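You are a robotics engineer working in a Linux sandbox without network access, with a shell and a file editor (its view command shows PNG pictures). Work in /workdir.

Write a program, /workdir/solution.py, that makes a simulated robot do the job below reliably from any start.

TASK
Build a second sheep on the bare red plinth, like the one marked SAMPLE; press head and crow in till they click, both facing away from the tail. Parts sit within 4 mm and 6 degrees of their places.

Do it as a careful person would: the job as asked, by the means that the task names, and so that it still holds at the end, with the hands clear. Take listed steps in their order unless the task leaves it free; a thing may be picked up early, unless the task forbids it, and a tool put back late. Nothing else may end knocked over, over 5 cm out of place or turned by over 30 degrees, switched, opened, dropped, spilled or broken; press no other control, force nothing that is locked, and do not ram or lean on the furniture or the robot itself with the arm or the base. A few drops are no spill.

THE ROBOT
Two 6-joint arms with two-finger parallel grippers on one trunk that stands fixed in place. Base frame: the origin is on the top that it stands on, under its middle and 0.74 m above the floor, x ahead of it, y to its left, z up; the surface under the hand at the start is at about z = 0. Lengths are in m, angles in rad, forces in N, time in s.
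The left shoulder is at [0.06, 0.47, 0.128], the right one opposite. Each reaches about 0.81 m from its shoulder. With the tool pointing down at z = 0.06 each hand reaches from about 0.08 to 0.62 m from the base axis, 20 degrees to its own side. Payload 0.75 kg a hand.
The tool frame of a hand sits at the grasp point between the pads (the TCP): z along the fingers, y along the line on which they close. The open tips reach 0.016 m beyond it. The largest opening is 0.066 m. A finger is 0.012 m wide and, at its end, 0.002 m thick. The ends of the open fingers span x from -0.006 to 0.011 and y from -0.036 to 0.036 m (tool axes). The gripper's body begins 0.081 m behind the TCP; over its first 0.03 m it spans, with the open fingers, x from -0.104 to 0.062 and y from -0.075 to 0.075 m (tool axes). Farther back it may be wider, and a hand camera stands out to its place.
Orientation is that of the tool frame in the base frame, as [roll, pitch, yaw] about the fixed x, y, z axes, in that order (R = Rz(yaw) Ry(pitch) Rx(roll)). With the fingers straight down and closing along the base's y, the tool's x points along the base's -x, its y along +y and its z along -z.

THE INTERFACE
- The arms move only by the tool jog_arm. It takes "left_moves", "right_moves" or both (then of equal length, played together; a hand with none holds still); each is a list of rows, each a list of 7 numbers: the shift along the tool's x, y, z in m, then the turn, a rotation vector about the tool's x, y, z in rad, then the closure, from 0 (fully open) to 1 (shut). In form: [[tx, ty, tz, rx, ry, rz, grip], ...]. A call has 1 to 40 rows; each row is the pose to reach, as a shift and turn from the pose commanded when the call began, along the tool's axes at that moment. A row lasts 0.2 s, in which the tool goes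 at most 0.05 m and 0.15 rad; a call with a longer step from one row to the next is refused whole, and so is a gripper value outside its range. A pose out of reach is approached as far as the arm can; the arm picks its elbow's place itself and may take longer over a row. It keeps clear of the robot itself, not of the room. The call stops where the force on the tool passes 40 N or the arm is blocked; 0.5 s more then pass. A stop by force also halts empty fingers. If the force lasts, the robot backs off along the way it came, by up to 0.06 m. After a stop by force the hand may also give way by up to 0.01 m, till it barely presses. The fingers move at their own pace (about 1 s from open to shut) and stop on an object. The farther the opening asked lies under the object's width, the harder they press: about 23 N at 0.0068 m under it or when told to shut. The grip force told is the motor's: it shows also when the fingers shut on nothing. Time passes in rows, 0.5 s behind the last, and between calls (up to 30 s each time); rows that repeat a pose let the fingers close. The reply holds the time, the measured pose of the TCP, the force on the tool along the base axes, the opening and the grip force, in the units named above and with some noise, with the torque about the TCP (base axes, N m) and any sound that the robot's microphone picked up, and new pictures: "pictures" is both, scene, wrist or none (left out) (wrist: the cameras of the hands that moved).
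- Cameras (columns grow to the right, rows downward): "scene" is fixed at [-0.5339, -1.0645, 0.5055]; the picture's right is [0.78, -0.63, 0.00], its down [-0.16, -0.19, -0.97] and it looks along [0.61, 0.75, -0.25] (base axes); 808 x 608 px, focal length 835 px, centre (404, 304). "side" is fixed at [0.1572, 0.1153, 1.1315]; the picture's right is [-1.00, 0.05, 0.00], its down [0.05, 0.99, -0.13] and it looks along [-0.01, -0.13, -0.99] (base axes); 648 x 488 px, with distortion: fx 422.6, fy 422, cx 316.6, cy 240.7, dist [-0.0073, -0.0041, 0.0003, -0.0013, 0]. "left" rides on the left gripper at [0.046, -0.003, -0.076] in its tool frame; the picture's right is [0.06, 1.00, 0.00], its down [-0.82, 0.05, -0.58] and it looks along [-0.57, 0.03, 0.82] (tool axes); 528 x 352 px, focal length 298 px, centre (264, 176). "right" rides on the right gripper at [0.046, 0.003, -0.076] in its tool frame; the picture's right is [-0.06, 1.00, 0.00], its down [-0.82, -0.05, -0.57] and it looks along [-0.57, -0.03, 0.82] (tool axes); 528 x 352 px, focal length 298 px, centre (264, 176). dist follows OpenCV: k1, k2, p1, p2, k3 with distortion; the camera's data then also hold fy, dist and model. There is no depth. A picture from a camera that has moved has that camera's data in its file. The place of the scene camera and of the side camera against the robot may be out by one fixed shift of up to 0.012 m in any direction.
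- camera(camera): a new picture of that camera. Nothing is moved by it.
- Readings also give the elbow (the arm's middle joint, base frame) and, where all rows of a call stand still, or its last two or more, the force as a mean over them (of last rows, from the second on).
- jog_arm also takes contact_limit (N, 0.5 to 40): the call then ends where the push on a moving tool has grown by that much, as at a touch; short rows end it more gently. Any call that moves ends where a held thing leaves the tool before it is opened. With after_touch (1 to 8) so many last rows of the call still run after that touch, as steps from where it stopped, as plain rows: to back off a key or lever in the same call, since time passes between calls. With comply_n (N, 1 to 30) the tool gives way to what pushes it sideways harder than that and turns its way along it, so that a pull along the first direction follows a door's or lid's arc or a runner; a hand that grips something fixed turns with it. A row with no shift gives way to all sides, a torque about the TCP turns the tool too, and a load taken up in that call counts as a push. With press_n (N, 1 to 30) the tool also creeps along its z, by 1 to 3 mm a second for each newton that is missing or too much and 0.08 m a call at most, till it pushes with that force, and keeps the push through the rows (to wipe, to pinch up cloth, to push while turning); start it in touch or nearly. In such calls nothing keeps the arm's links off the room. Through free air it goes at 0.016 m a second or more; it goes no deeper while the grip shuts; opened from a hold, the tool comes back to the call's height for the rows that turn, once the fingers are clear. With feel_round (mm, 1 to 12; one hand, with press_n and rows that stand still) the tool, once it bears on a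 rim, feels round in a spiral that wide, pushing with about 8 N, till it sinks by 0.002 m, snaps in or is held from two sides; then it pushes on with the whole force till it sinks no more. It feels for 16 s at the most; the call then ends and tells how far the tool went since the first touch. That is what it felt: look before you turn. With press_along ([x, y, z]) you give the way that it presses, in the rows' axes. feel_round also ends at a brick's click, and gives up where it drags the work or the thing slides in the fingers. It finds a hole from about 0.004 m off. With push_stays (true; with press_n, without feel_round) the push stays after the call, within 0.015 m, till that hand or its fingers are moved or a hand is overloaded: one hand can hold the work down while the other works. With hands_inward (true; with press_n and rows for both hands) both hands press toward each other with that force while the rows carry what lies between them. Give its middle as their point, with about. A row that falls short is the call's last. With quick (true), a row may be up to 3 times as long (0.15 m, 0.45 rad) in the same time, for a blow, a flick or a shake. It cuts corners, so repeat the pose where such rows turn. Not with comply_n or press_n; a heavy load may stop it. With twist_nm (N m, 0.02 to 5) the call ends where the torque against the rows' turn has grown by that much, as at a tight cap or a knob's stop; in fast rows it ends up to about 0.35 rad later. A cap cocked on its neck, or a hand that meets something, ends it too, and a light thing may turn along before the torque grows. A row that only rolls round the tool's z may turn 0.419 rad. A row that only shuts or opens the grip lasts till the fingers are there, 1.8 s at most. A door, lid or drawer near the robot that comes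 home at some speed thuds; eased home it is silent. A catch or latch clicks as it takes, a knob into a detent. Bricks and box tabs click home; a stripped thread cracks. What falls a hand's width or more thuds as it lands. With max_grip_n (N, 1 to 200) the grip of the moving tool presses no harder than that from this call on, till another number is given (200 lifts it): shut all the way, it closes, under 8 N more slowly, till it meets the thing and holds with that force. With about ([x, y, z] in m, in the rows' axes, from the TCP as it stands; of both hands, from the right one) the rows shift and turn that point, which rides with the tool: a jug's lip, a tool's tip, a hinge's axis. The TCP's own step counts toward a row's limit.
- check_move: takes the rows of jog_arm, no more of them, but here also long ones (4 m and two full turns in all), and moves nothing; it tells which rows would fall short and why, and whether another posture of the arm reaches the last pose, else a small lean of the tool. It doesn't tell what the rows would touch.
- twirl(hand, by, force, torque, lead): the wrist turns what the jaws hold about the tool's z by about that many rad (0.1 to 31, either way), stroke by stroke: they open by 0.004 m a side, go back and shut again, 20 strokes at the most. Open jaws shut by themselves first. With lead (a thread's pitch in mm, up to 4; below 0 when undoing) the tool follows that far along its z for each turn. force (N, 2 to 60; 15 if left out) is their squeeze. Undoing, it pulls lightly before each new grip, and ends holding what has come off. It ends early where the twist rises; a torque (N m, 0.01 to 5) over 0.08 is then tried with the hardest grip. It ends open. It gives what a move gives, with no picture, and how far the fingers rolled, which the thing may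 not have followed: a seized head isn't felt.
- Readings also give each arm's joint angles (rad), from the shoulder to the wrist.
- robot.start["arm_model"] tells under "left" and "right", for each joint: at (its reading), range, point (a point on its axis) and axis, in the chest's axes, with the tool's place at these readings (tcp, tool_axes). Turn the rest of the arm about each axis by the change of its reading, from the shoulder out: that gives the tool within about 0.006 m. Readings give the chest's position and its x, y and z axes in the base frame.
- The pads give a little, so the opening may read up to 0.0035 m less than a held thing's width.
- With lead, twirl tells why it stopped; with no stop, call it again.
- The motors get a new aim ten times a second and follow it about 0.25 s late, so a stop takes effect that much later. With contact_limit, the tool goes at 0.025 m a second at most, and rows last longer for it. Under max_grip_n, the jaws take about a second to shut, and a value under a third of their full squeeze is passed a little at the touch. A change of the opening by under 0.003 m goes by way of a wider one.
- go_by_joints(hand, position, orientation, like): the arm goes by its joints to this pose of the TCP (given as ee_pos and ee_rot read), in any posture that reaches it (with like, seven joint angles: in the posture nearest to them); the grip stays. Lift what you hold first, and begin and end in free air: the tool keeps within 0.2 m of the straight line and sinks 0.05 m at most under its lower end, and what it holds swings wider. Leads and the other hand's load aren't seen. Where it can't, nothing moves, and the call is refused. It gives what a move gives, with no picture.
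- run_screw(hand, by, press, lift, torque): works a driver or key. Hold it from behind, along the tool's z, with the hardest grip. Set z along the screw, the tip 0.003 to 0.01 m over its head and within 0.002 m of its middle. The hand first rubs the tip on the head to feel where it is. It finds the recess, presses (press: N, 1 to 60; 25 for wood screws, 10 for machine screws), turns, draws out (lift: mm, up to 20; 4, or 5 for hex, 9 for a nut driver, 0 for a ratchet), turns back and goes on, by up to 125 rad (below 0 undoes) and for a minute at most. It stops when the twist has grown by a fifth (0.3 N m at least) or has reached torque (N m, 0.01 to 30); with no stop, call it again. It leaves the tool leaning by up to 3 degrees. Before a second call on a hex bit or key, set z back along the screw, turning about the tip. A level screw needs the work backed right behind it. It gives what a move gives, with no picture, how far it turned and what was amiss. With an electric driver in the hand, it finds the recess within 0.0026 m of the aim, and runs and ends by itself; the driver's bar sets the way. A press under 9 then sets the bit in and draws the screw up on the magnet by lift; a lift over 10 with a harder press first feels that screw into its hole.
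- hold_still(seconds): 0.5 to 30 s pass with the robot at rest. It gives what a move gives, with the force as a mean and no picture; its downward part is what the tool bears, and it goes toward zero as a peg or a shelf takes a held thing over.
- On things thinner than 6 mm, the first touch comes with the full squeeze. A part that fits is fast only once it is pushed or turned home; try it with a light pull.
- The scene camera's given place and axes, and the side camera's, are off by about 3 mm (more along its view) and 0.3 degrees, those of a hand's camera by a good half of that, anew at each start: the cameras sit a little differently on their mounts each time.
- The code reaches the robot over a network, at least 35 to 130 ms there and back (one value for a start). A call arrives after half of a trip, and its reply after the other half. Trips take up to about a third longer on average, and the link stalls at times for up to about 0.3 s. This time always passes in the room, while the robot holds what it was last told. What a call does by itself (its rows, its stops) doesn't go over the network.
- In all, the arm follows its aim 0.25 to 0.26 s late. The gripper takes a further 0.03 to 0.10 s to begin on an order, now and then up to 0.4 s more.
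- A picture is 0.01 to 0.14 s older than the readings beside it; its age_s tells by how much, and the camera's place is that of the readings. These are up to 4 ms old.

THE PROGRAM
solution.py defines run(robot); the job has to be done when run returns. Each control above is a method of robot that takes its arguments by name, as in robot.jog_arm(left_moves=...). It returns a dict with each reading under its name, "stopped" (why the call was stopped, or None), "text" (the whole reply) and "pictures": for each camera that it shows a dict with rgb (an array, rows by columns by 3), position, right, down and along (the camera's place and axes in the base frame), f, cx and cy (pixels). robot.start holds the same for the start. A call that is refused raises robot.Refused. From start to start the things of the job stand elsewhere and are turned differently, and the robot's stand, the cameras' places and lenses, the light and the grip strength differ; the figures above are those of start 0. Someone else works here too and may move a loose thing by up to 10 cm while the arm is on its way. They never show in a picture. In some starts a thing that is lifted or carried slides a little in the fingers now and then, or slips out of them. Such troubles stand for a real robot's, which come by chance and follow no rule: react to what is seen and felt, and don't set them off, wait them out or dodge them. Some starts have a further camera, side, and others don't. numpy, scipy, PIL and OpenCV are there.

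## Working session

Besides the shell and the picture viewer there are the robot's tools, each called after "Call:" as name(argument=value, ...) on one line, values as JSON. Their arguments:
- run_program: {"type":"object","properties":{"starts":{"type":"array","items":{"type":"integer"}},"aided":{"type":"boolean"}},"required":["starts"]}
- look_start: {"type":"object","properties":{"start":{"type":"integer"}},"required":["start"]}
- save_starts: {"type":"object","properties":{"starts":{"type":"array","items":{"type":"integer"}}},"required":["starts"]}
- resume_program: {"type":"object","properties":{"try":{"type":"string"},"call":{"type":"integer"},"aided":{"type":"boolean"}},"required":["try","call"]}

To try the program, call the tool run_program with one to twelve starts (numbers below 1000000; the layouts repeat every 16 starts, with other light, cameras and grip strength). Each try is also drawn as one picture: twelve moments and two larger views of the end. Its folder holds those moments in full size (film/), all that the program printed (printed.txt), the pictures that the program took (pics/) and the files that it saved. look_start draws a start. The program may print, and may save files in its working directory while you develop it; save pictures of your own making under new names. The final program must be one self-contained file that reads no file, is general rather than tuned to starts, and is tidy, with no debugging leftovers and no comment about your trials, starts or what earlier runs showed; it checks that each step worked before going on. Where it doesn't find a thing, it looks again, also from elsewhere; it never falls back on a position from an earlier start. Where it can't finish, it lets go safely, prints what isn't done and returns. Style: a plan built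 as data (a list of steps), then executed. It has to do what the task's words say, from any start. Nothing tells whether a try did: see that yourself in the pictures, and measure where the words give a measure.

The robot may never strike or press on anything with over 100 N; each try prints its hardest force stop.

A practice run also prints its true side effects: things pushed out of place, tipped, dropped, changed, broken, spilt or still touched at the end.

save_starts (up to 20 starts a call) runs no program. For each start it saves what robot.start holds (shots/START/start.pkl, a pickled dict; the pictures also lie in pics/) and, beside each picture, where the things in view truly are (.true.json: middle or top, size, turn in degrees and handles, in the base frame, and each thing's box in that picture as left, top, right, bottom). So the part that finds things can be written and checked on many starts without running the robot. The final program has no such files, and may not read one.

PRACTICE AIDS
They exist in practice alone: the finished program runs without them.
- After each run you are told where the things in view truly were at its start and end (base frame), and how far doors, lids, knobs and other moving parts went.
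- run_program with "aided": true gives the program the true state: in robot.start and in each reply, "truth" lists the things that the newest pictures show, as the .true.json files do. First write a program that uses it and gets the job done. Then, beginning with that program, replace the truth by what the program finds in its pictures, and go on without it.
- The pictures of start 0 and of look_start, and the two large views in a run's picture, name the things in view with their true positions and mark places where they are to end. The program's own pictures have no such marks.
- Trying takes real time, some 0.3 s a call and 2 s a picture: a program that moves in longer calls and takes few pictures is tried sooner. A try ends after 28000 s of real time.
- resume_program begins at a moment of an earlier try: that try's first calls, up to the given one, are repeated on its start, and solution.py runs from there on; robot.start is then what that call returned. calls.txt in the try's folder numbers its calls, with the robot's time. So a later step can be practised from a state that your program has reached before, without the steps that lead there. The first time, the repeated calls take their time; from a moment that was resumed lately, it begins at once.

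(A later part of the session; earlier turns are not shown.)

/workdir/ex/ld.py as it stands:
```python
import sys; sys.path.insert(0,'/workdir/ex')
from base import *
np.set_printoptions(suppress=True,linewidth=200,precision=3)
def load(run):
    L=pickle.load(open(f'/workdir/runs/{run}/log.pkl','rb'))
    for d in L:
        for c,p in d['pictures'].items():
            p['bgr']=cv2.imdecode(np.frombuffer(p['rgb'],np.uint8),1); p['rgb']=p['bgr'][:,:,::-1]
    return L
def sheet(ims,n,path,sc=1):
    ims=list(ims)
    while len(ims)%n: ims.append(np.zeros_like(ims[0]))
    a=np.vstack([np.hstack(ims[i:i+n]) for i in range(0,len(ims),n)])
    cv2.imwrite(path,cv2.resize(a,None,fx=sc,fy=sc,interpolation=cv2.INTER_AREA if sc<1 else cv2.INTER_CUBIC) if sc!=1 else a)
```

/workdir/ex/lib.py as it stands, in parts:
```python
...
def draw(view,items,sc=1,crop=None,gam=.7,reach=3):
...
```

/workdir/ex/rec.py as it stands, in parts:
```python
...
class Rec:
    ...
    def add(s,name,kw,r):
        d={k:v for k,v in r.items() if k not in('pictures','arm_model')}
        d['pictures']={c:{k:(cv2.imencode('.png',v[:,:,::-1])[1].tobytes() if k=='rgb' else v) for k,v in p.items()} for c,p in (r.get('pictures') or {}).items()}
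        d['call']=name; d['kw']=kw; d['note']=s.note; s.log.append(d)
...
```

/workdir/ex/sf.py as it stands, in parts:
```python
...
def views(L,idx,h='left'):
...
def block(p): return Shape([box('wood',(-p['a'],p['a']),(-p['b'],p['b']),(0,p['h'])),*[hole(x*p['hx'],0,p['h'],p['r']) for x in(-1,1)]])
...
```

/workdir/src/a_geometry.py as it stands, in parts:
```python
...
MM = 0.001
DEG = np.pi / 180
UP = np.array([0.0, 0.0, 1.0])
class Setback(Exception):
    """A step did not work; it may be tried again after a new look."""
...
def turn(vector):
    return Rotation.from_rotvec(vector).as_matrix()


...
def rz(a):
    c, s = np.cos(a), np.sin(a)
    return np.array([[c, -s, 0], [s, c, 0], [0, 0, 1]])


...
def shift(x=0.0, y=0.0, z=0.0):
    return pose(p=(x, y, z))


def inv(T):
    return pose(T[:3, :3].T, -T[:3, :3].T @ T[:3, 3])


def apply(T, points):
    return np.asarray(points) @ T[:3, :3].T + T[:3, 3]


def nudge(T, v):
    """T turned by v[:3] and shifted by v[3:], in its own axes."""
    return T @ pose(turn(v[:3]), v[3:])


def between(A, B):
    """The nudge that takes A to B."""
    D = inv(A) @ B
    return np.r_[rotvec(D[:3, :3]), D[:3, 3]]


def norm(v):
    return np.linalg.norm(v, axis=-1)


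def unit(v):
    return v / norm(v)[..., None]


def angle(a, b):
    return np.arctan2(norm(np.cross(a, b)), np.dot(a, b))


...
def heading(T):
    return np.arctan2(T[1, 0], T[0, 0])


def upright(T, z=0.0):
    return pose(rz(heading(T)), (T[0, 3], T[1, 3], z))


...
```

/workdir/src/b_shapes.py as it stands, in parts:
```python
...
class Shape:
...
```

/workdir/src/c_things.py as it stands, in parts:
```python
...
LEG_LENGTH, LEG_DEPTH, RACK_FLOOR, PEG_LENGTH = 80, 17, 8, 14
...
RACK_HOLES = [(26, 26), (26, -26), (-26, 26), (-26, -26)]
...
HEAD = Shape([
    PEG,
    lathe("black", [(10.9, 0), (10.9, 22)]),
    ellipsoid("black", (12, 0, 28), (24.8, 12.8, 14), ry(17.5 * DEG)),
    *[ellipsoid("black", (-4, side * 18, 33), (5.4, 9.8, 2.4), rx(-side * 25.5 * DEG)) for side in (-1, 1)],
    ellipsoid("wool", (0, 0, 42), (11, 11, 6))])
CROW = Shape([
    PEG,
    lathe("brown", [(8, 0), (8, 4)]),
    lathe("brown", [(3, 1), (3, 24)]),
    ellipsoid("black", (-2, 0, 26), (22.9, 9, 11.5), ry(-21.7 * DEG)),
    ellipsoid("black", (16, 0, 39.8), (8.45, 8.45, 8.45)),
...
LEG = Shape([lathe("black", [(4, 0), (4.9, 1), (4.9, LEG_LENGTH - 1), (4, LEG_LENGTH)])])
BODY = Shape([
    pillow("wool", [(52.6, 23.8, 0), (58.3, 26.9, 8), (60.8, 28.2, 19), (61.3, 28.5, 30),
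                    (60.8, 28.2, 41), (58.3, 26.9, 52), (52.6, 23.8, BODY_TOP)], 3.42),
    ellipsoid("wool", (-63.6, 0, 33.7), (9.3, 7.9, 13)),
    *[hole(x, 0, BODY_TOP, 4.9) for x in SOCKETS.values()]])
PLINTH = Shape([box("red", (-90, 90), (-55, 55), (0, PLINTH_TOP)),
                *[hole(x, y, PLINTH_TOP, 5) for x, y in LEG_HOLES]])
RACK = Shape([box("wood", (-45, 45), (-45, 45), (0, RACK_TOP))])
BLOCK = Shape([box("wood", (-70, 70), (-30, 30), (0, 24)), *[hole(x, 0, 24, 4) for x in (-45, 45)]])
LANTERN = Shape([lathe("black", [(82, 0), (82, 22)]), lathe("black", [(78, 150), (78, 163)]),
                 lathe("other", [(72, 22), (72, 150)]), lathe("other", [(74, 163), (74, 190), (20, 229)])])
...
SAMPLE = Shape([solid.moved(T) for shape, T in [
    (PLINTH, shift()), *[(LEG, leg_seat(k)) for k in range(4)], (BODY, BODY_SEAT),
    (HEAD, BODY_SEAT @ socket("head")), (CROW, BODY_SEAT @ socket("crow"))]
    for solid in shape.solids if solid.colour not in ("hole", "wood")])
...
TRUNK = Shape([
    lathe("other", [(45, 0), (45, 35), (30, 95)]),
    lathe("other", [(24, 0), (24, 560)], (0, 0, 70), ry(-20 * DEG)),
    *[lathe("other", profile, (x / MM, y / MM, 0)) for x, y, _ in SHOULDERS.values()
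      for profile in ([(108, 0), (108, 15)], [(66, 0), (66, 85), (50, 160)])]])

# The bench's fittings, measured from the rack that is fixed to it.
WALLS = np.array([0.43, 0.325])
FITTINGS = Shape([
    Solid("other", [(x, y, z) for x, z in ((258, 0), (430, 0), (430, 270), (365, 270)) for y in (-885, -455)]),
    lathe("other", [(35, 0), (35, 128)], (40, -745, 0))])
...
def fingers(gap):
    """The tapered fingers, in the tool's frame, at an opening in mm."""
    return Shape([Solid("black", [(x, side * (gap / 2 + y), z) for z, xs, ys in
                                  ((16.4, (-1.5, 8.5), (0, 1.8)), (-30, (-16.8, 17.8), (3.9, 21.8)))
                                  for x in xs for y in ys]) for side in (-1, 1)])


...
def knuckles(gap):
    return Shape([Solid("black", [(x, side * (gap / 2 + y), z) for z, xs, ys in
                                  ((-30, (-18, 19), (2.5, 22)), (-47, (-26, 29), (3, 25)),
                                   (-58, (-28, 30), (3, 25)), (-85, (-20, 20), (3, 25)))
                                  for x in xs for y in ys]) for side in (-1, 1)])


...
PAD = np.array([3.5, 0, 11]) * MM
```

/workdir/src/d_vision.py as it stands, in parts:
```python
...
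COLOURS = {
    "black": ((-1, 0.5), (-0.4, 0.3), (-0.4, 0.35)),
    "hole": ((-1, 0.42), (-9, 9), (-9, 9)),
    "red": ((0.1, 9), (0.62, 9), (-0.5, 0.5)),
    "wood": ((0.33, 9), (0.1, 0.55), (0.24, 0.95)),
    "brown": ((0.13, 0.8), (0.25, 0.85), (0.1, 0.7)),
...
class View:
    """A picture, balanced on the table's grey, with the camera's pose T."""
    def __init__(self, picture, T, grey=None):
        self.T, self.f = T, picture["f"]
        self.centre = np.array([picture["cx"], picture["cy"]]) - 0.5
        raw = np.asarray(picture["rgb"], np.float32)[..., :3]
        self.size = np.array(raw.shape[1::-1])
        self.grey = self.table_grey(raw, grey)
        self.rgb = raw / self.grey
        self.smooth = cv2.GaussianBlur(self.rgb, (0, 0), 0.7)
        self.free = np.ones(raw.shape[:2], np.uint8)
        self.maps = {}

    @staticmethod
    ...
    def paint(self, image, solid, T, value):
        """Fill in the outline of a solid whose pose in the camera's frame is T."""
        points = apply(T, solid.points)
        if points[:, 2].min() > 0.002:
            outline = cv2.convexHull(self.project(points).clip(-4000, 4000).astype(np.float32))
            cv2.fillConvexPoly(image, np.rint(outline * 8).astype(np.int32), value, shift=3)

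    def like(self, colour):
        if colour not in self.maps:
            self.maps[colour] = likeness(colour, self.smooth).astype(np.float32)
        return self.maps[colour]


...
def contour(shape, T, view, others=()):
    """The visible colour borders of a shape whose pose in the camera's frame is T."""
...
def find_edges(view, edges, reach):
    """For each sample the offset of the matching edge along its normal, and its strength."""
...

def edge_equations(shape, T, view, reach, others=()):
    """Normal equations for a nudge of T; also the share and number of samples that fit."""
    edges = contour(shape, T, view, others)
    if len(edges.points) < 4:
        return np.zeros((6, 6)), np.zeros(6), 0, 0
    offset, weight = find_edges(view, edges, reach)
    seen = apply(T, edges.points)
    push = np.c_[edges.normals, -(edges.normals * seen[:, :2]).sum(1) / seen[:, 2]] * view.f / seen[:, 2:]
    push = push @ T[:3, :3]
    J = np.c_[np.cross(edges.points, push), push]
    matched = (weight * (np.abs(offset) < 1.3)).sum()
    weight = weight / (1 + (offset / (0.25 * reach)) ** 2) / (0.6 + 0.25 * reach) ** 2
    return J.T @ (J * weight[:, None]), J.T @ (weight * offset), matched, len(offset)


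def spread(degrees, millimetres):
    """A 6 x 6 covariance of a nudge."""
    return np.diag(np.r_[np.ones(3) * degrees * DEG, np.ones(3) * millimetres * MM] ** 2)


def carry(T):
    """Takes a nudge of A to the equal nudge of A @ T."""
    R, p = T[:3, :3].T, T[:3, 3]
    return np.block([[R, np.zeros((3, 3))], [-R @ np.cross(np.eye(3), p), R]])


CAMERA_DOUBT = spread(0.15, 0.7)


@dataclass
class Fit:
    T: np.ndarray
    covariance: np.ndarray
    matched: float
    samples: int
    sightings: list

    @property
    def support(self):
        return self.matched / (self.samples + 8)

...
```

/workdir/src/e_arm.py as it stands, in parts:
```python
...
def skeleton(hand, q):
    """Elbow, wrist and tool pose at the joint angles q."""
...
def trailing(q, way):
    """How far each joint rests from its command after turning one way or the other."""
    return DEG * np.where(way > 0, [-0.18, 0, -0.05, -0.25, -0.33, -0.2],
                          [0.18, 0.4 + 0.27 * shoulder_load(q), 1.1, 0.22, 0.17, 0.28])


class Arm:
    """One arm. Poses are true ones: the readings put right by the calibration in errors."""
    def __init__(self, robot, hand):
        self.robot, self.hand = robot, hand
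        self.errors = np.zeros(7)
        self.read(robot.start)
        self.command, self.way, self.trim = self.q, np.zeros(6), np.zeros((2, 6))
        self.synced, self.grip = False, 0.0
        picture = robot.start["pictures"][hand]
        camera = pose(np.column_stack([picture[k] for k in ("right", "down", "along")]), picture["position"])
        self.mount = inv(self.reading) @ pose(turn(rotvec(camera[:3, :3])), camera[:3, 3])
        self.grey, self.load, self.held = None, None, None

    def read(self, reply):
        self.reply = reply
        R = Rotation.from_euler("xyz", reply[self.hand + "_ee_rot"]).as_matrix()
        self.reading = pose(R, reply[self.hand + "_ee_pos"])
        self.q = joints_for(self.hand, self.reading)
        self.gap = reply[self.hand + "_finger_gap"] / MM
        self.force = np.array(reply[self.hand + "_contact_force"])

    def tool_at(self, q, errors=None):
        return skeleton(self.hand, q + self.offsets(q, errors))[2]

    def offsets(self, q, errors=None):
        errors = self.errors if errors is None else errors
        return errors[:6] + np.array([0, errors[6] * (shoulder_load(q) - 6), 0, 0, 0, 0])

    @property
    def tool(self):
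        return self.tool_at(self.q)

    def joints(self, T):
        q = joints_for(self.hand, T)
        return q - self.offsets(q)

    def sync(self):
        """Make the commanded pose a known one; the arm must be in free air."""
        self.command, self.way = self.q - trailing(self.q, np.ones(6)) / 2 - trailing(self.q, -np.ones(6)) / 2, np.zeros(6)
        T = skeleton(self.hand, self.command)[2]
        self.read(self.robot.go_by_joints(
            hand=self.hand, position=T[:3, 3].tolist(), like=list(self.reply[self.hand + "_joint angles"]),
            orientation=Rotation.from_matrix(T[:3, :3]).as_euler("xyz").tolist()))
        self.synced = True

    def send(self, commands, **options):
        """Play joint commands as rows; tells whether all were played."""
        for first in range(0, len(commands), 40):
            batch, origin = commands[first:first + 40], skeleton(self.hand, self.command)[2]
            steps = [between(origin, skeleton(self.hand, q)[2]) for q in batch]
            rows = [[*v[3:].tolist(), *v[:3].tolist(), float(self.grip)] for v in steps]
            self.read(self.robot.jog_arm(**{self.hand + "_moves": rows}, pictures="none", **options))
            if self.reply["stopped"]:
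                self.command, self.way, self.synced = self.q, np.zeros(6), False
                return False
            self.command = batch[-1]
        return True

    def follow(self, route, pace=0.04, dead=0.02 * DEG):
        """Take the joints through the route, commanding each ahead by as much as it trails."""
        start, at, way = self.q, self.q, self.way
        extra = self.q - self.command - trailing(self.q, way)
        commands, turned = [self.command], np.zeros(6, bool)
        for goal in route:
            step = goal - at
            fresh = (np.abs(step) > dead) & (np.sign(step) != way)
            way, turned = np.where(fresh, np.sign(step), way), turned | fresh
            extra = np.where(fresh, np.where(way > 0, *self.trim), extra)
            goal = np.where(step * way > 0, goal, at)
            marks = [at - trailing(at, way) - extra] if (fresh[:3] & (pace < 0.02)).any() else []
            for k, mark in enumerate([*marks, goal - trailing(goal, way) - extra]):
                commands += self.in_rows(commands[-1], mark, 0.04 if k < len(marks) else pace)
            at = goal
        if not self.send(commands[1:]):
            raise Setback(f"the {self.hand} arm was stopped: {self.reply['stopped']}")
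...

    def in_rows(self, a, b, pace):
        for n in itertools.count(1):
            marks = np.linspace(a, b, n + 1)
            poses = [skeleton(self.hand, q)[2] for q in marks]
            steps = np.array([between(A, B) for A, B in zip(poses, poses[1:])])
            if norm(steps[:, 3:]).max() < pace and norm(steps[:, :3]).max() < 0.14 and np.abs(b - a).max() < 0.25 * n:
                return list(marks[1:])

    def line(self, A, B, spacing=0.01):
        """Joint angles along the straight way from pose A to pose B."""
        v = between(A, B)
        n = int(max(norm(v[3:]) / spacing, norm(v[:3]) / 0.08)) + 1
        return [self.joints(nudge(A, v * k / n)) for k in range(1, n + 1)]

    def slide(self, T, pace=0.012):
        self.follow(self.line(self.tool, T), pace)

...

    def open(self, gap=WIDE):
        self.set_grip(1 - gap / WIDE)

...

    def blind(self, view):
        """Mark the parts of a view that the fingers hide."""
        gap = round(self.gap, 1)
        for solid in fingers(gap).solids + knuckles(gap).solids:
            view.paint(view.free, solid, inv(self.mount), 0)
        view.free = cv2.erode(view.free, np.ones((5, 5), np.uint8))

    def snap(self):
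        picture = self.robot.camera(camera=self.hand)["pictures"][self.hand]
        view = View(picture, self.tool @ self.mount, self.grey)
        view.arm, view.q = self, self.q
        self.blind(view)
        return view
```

```bash
cd /workdir
python - <<'E'
s=open('src/e_arm.py').read()
a=s.index('    def sync(self)'); b=s.index('    def in_rows')
s=s[:a]+'''    def sync(self):
        """Make the commanded pose a known one; the arm must be in free air."""
        self.aim, self.way = self.q, np.zeros(6)
        self.command = self.q - (trailing(self.q, np.ones(6)) + trailing(self.q, -np.ones(6))) / 2
        T = skeleton(self.hand, self.command)[2]
        self.read(self.robot.go_by_joints(
            hand=self.hand, position=T[:3, 3].tolist(), like=list(self.reply[self.hand + "_joint angles"]),
            orientation=Rotation.from_matrix(T[:3, :3]).as_euler("xyz").tolist()))
        self.synced = True

    def send(self, commands, **options):
        """Play joint commands as rows."""
        for first in range(0, len(commands), 40):
            batch, origin = commands[first:first + 40], skeleton(self.hand, self.command)[2]
            steps = [between(origin, skeleton(self.hand, q)[2]) for q in batch]
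            rows = [[*v[3:].tolist(), *v[:3].tolist(), self.grip] for v in steps]
            self.read(self.robot.jog_arm(**{self.hand + "_moves": rows}, pictures="none", **options))
            if self.reply["stopped"]:
                self.command, self.aim, self.way, self.synced = self.q, self.q, np.zeros(6), False
                raise Setback(f"the {self.hand} arm was stopped: {self.reply['stopped']}")
            self.command = batch[-1]

    def follow(self, route, pace=0.04):
        """Take the joints through the route, commanding each ahead by as much as it trails."""
        commands, aim, way = [self.command], self.aim, self.way
        for goal in route:
            step = goal - aim
            turning = (np.sign(step) != way) & ((np.abs(step) > 0.08 * DEG) | (way == 0))
            way = np.where(turning, np.where(step > 0, 1, -1), way)
            ahead = np.where(way > 0, *self.trim)
            if turning[:3].any() and pace < 0.03:
                commands += self.in_rows(commands[-1], aim - trailing(aim, way) - ahead, 0.04)
            aim = np.where(step * way > 0, goal, aim)
            commands += self.in_rows(commands[-1], aim - trailing(aim, way) - ahead, pace)
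        self.send(commands[1:])
        self.aim, self.way = aim, way

'''+s[b:]
a=s.index('    def slide'); b=s.index('    def open')
s=s[:a]+'''    @property
    def target(self):
        return self.tool_at(self.aim)

    def slide(self, T, pace=0.012):
        self.follow(self.line(self.target, T), pace)

    def arrive(self, T, back, point=PAD, within=0.5 * MM, tries=6):
        """Reach T from the direction back, so that a point on the tool is on that line.

        Joints stick on small steps, so every one of them gets a run-up.
        """
        goal = self.joints(T)
        lead = self.joints(shift(*back * 0.008) @ T) - goal
        lead = np.where(lead < 0, -1, 1) * np.maximum(np.abs(lead), 0.6 * DEG)
        for attempt in range(tries):
            self.follow([goal + lead * share for share in (1, 0.65, 0.35, 0.15, 0.05, 0)], 0.025)
            miss = apply(self.tool, point) - apply(T, point)
            slack = 1 + 0.2 * attempt
            if norm(np.cross(miss, back)) < within * slack and abs(miss @ back) < 2 * within * slack:
                break
            error = (self.q - goal).clip(-0.6 * DEG, 0.6 * DEG)
            self.trim += np.array([lead < 0, lead > 0]) * error / (1.3 + 0.5 * attempt)
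        return miss

'''+s[b:]
s=s.replace("self.command, self.way, self.trim = self.q, np.zeros(6), np.zeros((2, 6))","self.command, self.aim, self.way, self.trim = self.q, self.q, np.zeros(6), np.zeros((2, 6))")
a=s.index('    def blind')
s=s[:a]+'''    def snap(self):
        view = View(self.robot.camera(camera=self.hand)["pictures"][self.hand], self.tool @ self.mount, self.grey)
        view.arm, view.q, view.gap = self, self.q, round(self.gap, 1)
        return view

    def mask(self, view, solids, border):
        view.free[:] = 1
        for solid in solids:
            view.paint(view.free, solid, inv(self.mount), 0)
        view.free = cv2.erode(view.free, np.ones((border, border), np.uint8))

    def mask_fingers(self, view):
        self.mask(view, fingers(view.gap).solids + knuckles(view.gap).solids, 5)

    def fit_mount(self, view):
        """Find where the camera sits from the outline of the fingers."""
        self.mask(view, knuckles(view.gap).solids, 31)
        still, view.T, view.doubt = view.T, np.eye(4), spread(0.001, 0.01)
        fits = [fit_pose(fingers(view.gap), inv(self.nominal_mount), [view], spread(0.17, 1.7),
                         (8, 6, 4, 3, 2, 2), first=inv(shift(x * MM, y * MM) @ self.nominal_mount))
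                for x in (0, -2.5, 2.5) for y in (0, -2.5, 2.5)]
        best = max(fits, key=lambda fit: fit.support)
        if best.support > self.mount_support:
            self.mount, self.mount_support = inv(best.T), best.support
        view.T = still
'''
s=s.replace("        self.grey, self.load, self.held = None, None, None\n","        self.nominal_mount, self.mount_support = self.mount, 0.3\n        self.grey, self.load = None, None\n")
open('src/e_arm.py','w').write(s)

s=open('src/d_vision.py').read()
a=s.index('def edge_equations'); 
s=s[:a]+'''def edge_equations(shape, T, view, reach, others=()):
    """Normal equations for a nudge of T; also the samples' colours and how well each fits."""
    edges = contour(shape, T, view, others)
    if len(edges.points) < 4:
        return np.zeros((6, 6)), np.zeros(6), edges.colours, np.zeros(len(edges.colours))
    offset, weight = find_edges(view, edges, reach)
    seen = apply(T, edges.points)
    push = np.c_[edges.normals, -(edges.normals * seen[:, :2]).sum(1) / seen[:, 2]] * view.f / seen[:, 2:]
    push = push @ T[:3, :3]
    J = np.c_[np.cross(edges.points, push), push]
    matches = weight * (np.abs(offset) < 1.3)
    weight = weight / (1 + (offset / (0.25 * reach)) ** 2) / (0.6 + 0.25 * reach) ** 2
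    return J.T @ (J * weight[:, None]), J.T @ (weight * offset), edges.colours, matches


def spread(degrees, millimetres):
    """A 6 x 6 covariance of a nudge."""
    return np.diag(np.r_[np.ones(3) * degrees * DEG, np.ones(3) * millimetres * MM] ** 2)


def carry(T):
    """Takes a nudge of A to the equal nudge of A @ T."""
    R, p = T[:3, :3].T, T[:3, 3]
    return np.block([[R, np.zeros((3, 3))], [-R @ np.cross(np.eye(3), p), R]])


def level_spread(T, degrees, millimetres):
    """The covariance of a nudge of T, given along the base's axes."""
    A = carry(pose(T[:3, :3]))
    return A @ spread(np.array(degrees), np.array(millimetres)) @ A.T


@dataclass
class Sighting:
    """A thing's pose in the frame of one view's camera, and what the edges there say of it."""
    view: View
    T: np.ndarray
    H: np.ndarray
    g: np.ndarray
    colours: np.ndarray
    matches: np.ndarray


@dataclass
class Fit:
    T: np.ndarray
    covariance: np.ndarray
    sightings: list

    def matched(self, colour=None):
        return sum(s.matches[(s.colours == colour) | (colour is None)].sum() for s in self.sightings)

    def share(self, colour=None):
        samples = sum(((s.colours == colour) | (colour is None)).sum() for s in self.sightings)
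        return self.matched(colour) / (samples + 6)

    @property
    def support(self):
        return self.share()


def fit_pose(shape, T, views, doubt, reaches=(10, 6, 4, 3, 2, 2), others=(), first=None):
    """Refine the pose T of a shape on its edges in some views; doubt is T's covariance."""
    start, T = T, T if first is None else first
    own, prior = [np.zeros(6) for _ in views], np.linalg.inv(doubt)
    for reach in reaches:
        H, g = prior.copy(), prior @ between(T, start)
        sightings, gains = [], []
        for view, extra in zip(views, own):
            back = inv(view.T)
            seen = nudge(back @ T, extra)
            s = Sighting(view, seen, *edge_equations(shape, seen, view, reach, [(o, back @ P) for o, P in others]))
            A = carry(back @ T)
            K = np.linalg.inv(s.H + np.linalg.inv(A @ view.doubt @ A.T))
            pull = s.g + s.H @ extra
            H, g = H + s.H - s.H @ K @ s.H, g + pull - s.H @ K @ pull
            sightings.append(s)
            gains.append((K, pull))
        step = np.linalg.solve(H, g)
        own = [K @ (pull - s.H @ step) for s, (K, pull) in zip(sightings, gains)]
        T = nudge(T, step)
    for s, extra in zip(sightings, own):
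        seen = nudge(inv(s.view.T) @ T, extra)
        s.T, s.g = seen, s.g - s.H @ between(s.T, seen)
    return Fit(T, np.linalg.inv(H), sightings)


def colour_scores(skin, Rs, ps, views, maps):
    """For many poses: the picture area whose colour they explain, less the area they get wrong."""
    points, normals, kinds = skin
    total = np.zeros(len(Rs))
    for view, layers in zip(views, maps):
        R = (view.T[:3, :3].T @ Rs).transpose(0, 2, 1).astype(np.float32)
        seen = points @ R + ((ps - view.T[:3, 3]) @ view.T[:3, :3]).astype(np.float32)[:, None]
        depth = seen[..., 2].clip(0.03)
        area = (-np.einsum("nmk,nmk->nm", normals @ R, seen)).clip(0) / depth ** 3
        u, v = ((seen[..., k] / depth * view.f + view.centre[k] + 0.5).clip(0, view.size[k] - 1).astype(np.intp)
                for k in (0, 1))
        total += (area * layers[kinds, v, u]).sum(1)
    return total


def propose(shape, colour, views, masks, orientations, allowed, tumbling, count, rng):
    """Distinct poses on the table at which the shape's colours lie on those in the views."""
    points, normals, colours = shape.skin(shape.radius / 8)
    keep = np.isin(colours, list(COLOURS))
    names, kinds = np.unique(colours[keep], return_inverse=True)
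    skin = points[keep].astype(np.float32), normals[keep].astype(np.float32), kinds
    maps = [np.array([(2 * view.like(name) - 1) * mask for name in names]) for view, mask in zip(views, masks)]
    view = views[-1]
    rows, columns = np.nonzero((view.like(colour) > 0.6) * masks[-1])
    if len(rows) < 60:
        return []
    picks = rng.integers(len(rows), size=len(orientations))
    rays = np.c_[(np.c_[columns, rows][picks] - view.centre) / view.f, np.ones(len(picks))] @ view.T[:3, :3].T
    anchors = np.einsum("nij,nj->ni", orientations, rng.choice(points[colours == colour], len(picks)))
    lifts = -(orientations[:, 2] @ shape.points[::5].T).min(1) if tumbling else np.zeros(len(picks))
    reach = (lifts + anchors[:, 2] - view.T[2, 3]) / rays[:, 2].clip(max=-0.05)
    ps = view.T[:3, 3] + reach[:, None] * rays - anchors
    Rs, ps = orientations[allowed(ps)], ps[allowed(ps)]
    turning, shifting = ((1, 1, 1), (1, 1, 0.7)) if tumbling else ((0, 0, 1), (1, 1, 0))
    for kept, size in ((4 * count, 1), (3 * count, 0.7), (2 * count, 0.45), (2 * count, 0.3), (count, 0)):
        if not len(Rs):
            return []
        scores = np.concatenate([colour_scores(skin, Rs[k:k + 1000], ps[k:k + 1000], views, maps)
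                                 for k in range(0, len(Rs), 1000)])
        middles, best = ps + Rs @ shape.middle, []
        while len(best) < kept and scores.max() > 0:
            k = scores.argmax()
            best.append(k)
            alike = (norm(middles - middles[k]) < 0.4 * shape.radius) & ((Rs * Rs[k]).sum((1, 2)) > 2.7)
            scores[alike] = 0
        if size == 0 or not best:
            return [pose(Rs[k], ps[k]) for k in best]
        jitter = rng.normal(size=(len(best) * 50, 6)) * size
        jitter[::50] = 0
        Rs = turn(jitter[:, :3] * turning * 0.2) @ Rs[best].repeat(50, 0)
        ps = middles[best].repeat(50, 0) + jitter[:, 3:] * shifting * 0.1 * shape.radius - Rs @ shape.middle
'''
s=s.replace("        self.maps = {}\n","        self.maps, self.doubt = {}, None\n")
open('src/d_vision.py','w').write(s)
E
cat > src/f_world.py <<'E'


# ------------------------------------------------------------- calibration

CAMERA_DOUBT = spread(0.15, np.array([0.6, 0.6, 1.2]))


class Calibration:
    """A Kalman filter for the joints' reading errors and the places of upright landmarks."""

    def __init__(self, arms, landmarks):
        self.slots = {arm: np.arange(7) + 7 * k for k, arm in enumerate(arms)}
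        self.slots.update({thing: np.arange(3) + 7 * len(arms) + 3 * k for k, thing in enumerate(landmarks)})
        sigmas = [0.5, 0.8, 0.8, 2.5, 2.5, 2.5, 0.05] * len(arms)
        self.P = np.diag(np.r_[np.array(sigmas) * DEG, np.ones(3 * len(landmarks))] ** 2)
        self.x, self.placed = np.zeros(len(self.P)), set()

    def camera(self, view, x):
        return view.arm.tool_at(view.q, x[self.slots[view.arm]]) @ view.arm.mount

    def slopes(self, function, x, slots):
        J, base = np.zeros((6, len(x))), function(x)
        for k in slots:
            J[:, k] = between(base, function(x + 1e-5 * np.eye(len(x))[k])) / 1e-5
        return J

    def refresh(self, view):
        """Give a view the best present pose of its camera, and that pose's covariance."""
        J = self.slopes(lambda x: self.camera(view, x), self.x, self.slots[view.arm])
        view.T, view.doubt = self.camera(view, self.x), CAMERA_DOUBT + J @ self.P @ J.T

    def learn(self, thing, sighting):
        view, mine = sighting.view, self.slots[thing]
        A = carry(sighting.T)
        K = np.linalg.inv(sighting.H + np.linalg.inv(A @ CAMERA_DOUBT @ A.T))
        H, g = sighting.H - sighting.H @ K @ sighting.H, sighting.g - sighting.H @ K @ sighting.g
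        best = np.linalg.solve(H + 1e-2 * np.eye(6), g)

        def expected(x):
            return inv(self.camera(view, x)) @ pose(rz(x[mine[2]]), (*x[mine[:2]], 0))

        for moved in [False] * (thing in self.placed) + [True]:
            start, P = self.x.copy(), self.P.copy()
            if moved:
                T = view.T @ sighting.T
                start[mine], P[mine], P[:, mine] = (*T[:2, 3], heading(T)), 0, 0
                P[mine, mine] = 1
            x, prior = start, np.linalg.inv(P)
            for _ in range(3):
                J = self.slopes(expected, x, [*mine, *self.slots[view.arm]])
                miss = best - between(sighting.T, expected(x))
                x = x + np.linalg.solve(prior + J.T @ H @ J, prior @ (start - x) + J.T @ H @ miss)
            miss = best - between(sighting.T, expected(x))
            if miss @ H @ miss + (x - start) @ prior @ (x - start) < 20:
                self.x, self.P = x, np.linalg.inv(prior + J.T @ H @ J)
                self.placed.add(thing)
                view.arm.errors = x[self.slots[view.arm]]
                self.refresh(view)
                return


# ------------------------------------------------------------------- world

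@dataclass(eq=False)
class Thing:
    """T is in the base frame, or in that of the thing or arm that it is on."""
    name: str
    shape: Shape
    colour: str
    mark: str
    rests: tuple = ()
    T: np.ndarray = None
    on: object = None

    @property
    def pose(self):
        if self.on is None:
            return self.T
        return (self.on.tool if isinstance(self.on, Arm) else self.on.pose) @ self.T

    def put(self, T, on=None):
        self.on = on
        self.T = T if on is None else inv(on.tool if isinstance(on, Arm) else on.pose) @ T

    def rides(self, other):
        return self is other or self.on is other or isinstance(self.on, Thing) and self.on.rides(other)

    @property
    def cloud(self):
        return apply(self.pose, self.shape.skin(np.clip(self.shape.radius / 16, 0.003, 0.012))[0])


def lying(up):
    """An orientation in which the given axis of a thing points up."""
    up = unit(np.array(up, float))
    return turn(unit(np.cross(up, UP)) * angle(up, UP))


HEAD_RESTS = tuple(lying((-0.382, side * 0.839, 0.388)) for side in (-1, 1))
CROW_RESTS = tuple(lying((0.125, side * 0.991, 0.035)) for side in (-1, 1))


class World:
    """What is known of the things on the bench."""

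    def __init__(self, arms):
        self.rack = Thing("rack", RACK, "wood", "black")
        self.block = Thing("block", BLOCK, "wood", "hole")
        self.sample = Thing("sample", SAMPLE, "red", "black")
        self.plinth = Thing("plinth", PLINTH, "red", "hole")
        self.body = Thing("body", BODY, "wool", "hole")
        self.lantern = Thing("lantern", LANTERN, "black", "black")
        self.head = Thing("head", HEAD, "black", "black", HEAD_RESTS)
        self.crow = Thing("crow", CROW, "black", "black", CROW_RESTS)
        self.legs = [Thing("leg", LEG, "black", "black", T=shift(x * MM, y * MM, RACK_FLOOR * MM), on=self.rack)
                     for x, y in RACK_HOLES]
        self.trunk = Thing("trunk", TRUNK, "other", "other", T=shift())
        self.fittings = Thing("fittings", FITTINGS, "other", "other")
        self.loose = [self.rack, self.sample, self.plinth, self.block, self.body, self.lantern, self.head, self.crow]
        self.calibration = Calibration(arms, [self.rack, self.sample, self.plinth, self.block])
        self.corner, self.rng = np.array([0.65, 0.55]), np.random.default_rng(0)

    @property
    def things(self):
        def known(thing):
            return thing.T is not None and (not isinstance(thing.on, Thing) or known(thing.on))
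        return [thing for thing in [*self.loose, *self.legs, self.trunk, self.fittings] if known(thing)]

    def whole(self, thing):
        """The shape of a thing with all that sits on it."""
        def solids(part, T):
            own = [solid.moved(T) for solid in part.shape.solids] if part is not thing else list(part.shape.solids)
            return own + [s for p in self.loose + self.legs if p.on is part for s in solids(p, T @ p.T)]
        found = solids(thing, shift())
        return thing.shape if len(found) == len(thing.shape.solids) else Shape(found)

    def others(self, thing, view):
        """The things that may hide a thing in a view."""
        return [(other.shape, other.pose) for other in self.things if not other.rides(thing)
                and not (isinstance(other.on, Arm) and other.on is not view.arm)]

    def on_bench(self, places):
        return ((places[:, :2] > (0.03, -0.45)) & (places[:, :2] < self.corner + 0.03)).all(1)

    def convincing(self, thing, fit, samples=25):
        return fit.support > 0.45 and fit.matched() > samples and fit.share(thing.mark) > 0.35

    def accept(self, thing, fit):
        for sighting in fit.sightings:
            if thing in self.calibration.slots and sighting.matches.sum() > 40:
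                self.calibration.learn(thing, sighting)
        last = fit.sightings[-1]
        thing.put(last.view.T @ last.T, thing.on)
        if thing is self.rack:
            self.fittings.T = shift(*thing.T[:2, 3])
            self.corner = thing.T[:2, 3] + WALLS

    def refit(self, thing, views, turn_by=4, shift_by=8, reaches=(12, 8, 5, 3, 2, 2), T=None):
        """Fit a thing near where it is thought to be; it may have turned and slid on its support."""
        T = thing.pose if T is None else T
        for view in views:
            self.calibration.refresh(view)
        if thing.rests or thing.on is not None:
            doubt = level_spread(T, (turn_by / 2, turn_by / 2, turn_by), (shift_by, shift_by, shift_by / 2))
        else:
            T, doubt = upright(T), level_spread(T, (0.02, 0.02, turn_by), (shift_by, shift_by, 0.1))
        return fit_pose(self.whole(thing), T, views, doubt, reaches, self.others(thing, views[-1]))

    def search(self, thing, views, near=None, radius=0.05):
        """The best fit of a thing anywhere in the views, or near a place; None if none convinces."""
        masks = []
        for view in views:
            self.calibration.refresh(view)
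            taken = np.zeros_like(view.free)
            for shape, T in self.others(thing, view):
                for solid in shape.solids:
                    if solid.colour in (thing.colour, "other"):
                        view.paint(taken, solid, inv(view.T) @ T, 1)
            masks.append(view.free * (1 - cv2.dilate(taken, np.ones((5, 5), np.uint8))))
            masks[-1][[0, -1]], masks[-1][:, [0, -1]] = 0, 0
        count = 6000 if thing.rests else 1500
        orientations = turn(self.rng.uniform(-np.pi, np.pi, (count, 1)) * UP)
        if thing.rests:
            tumbles = Rotation.random(count // 2, random_state=self.rng).as_matrix()
            orientations = orientations @ np.concatenate([self.rng.choice(thing.rests, count // 2), tumbles])

        def allowed(places):
            return self.on_bench(places) & (True if near is None else norm(places[:, :2] - near[:2]) < radius)

        guesses = propose(self.whole(thing), thing.colour, views, masks, orientations, allowed,
                          bool(thing.rests), 6 if thing.rests else 3, self.rng)
        fits = [self.refit(thing, views, 24 if thing.rests else 10, 10, (10, 8, 6, 4, 3, 2, 2), T) for T in guesses]
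        fits = [fit for fit in fits if self.convincing(thing, fit, 25 if thing.rests else 50)]
        return max(fits, key=lambda fit: fit.support * fit.matched() ** 0.5, default=None)

    def notice(self, view):
        """Take in a wide view: look for what is missing and learn from the landmarks."""
        for thing in self.loose:
            if thing.T is None:
                fit = self.search(thing, [view])
            elif thing in self.calibration.slots and thing.on is None:
                fit = self.refit(thing, [view])
            else:
                continue
            if fit and self.convincing(thing, fit):
                self.accept(thing, fit)
E
cat >> ex/lib.py <<'E'
class Fake:
    def __init__(s,L): s.start=L[0]; s.cur=None
    def camera(s,camera): return s.cur
def replay(run,fit=True):
    """arms and a generator of views of a log"""
    L=load(run); r=Fake(L); arms={h:Arm(r,h) for h in('left','right')}
    def gen():
        for d in L[1:]:
            if d['call']!='camera':
                if 'time' in d:
                    for a in arms.values(): a.read(d)
                continue
            h=d['kw']['camera']; a=arms[h]; r.cur=d; v=a.snap(); v.d=d
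            if a.grey is None: a.grey=v.grey
            if fit and a.mount_support<.7 and v.gap>60: a.fit_mount(v)
            a.mask_fingers(v); yield v
    return L,arms,gen()
NAMES={'plinth':'red drilled plinth','body':'woolly sheep body','head':'black sheep head','crow':'wooden crow','sample':'finished sample sheep','lantern':'black candle lantern'}
def truths(L):
    T={}
    for d in L:
        for t in d.get('truth') or []: T[t['name']]=t
    return T
E
cat > ex/t.py <<'E'
from lib import *
ims=[]
for run in sys.argv[1:]:
    L,arms,G=replay(run); W=World(list(arms.values())); t=time.time(); V=list(G); V=V[2:]+V[:2]; print(run,[round(a.mount_support,2) for a in arms.values()],f'{time.time()-t:.1f}s',end=' ')
    for v in V:
        W.notice(v); ims.append(draw(v,[(W.whole(x),inv(v.T)@x.pose) for x in W.loose if x.T is not None]))
    T=truths(L); print(f'{time.time()-t:.1f}s',np.degrees(arms['left'].errors).round(2),np.degrees(np.sqrt(np.diag(W.calibration.P)[:7])).round(2))
    o=''
    for x in W.loose:
        if x.T is None: o+=f' {x.name}:MISSING'
        elif NAMES.get(x.name) in T:
            c=T[NAMES[x.name]]; e=(apply(x.pose,x.shape.middle)-c['centre'])*1e3; o+=f" {x.name}:{e[0]:.0f},{e[1]:.0f}"+(f",{e[2]:.0f},t{np.degrees(angle(x.pose[:3,2],UP))-c['tilt']:.0f}" if x.rests else '')
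        else: o+=f' {x.name}@{x.T[0,3]:.3f},{x.T[1,3]:.3f},{x.T[2,3]:.3f}'
    print('  ',o)
sheet(ims[:12],3,'v/a.png')
E
export OMP_NUM_THREADS=1; python ex/t.py 007_start0 007_start4
```

```text
007_start0 [np.float64(0.78), np.float64(0.77)] 0.3s Traceback (most recent call last):
  File "/workdir/ex/t.py", line 6, in <module>
    W.notice(v); ims.append(draw(v,[(W.whole(x),inv(v.T)@x.pose) for x in W.loose if x.T is not None]))
    ~~~~~~~~^^^
  File "<string>", line 973, in notice
  File "<string>", line 965, in search
  File "<string>", line 940, in refit
  File "<string>", line 513, in fit_pose
  File "<string>", line 447, in edge_equations
  File "<string>", line 426, in find_edges
  File "<string>", line 311, in likeness
KeyError: np.str_('other')
```

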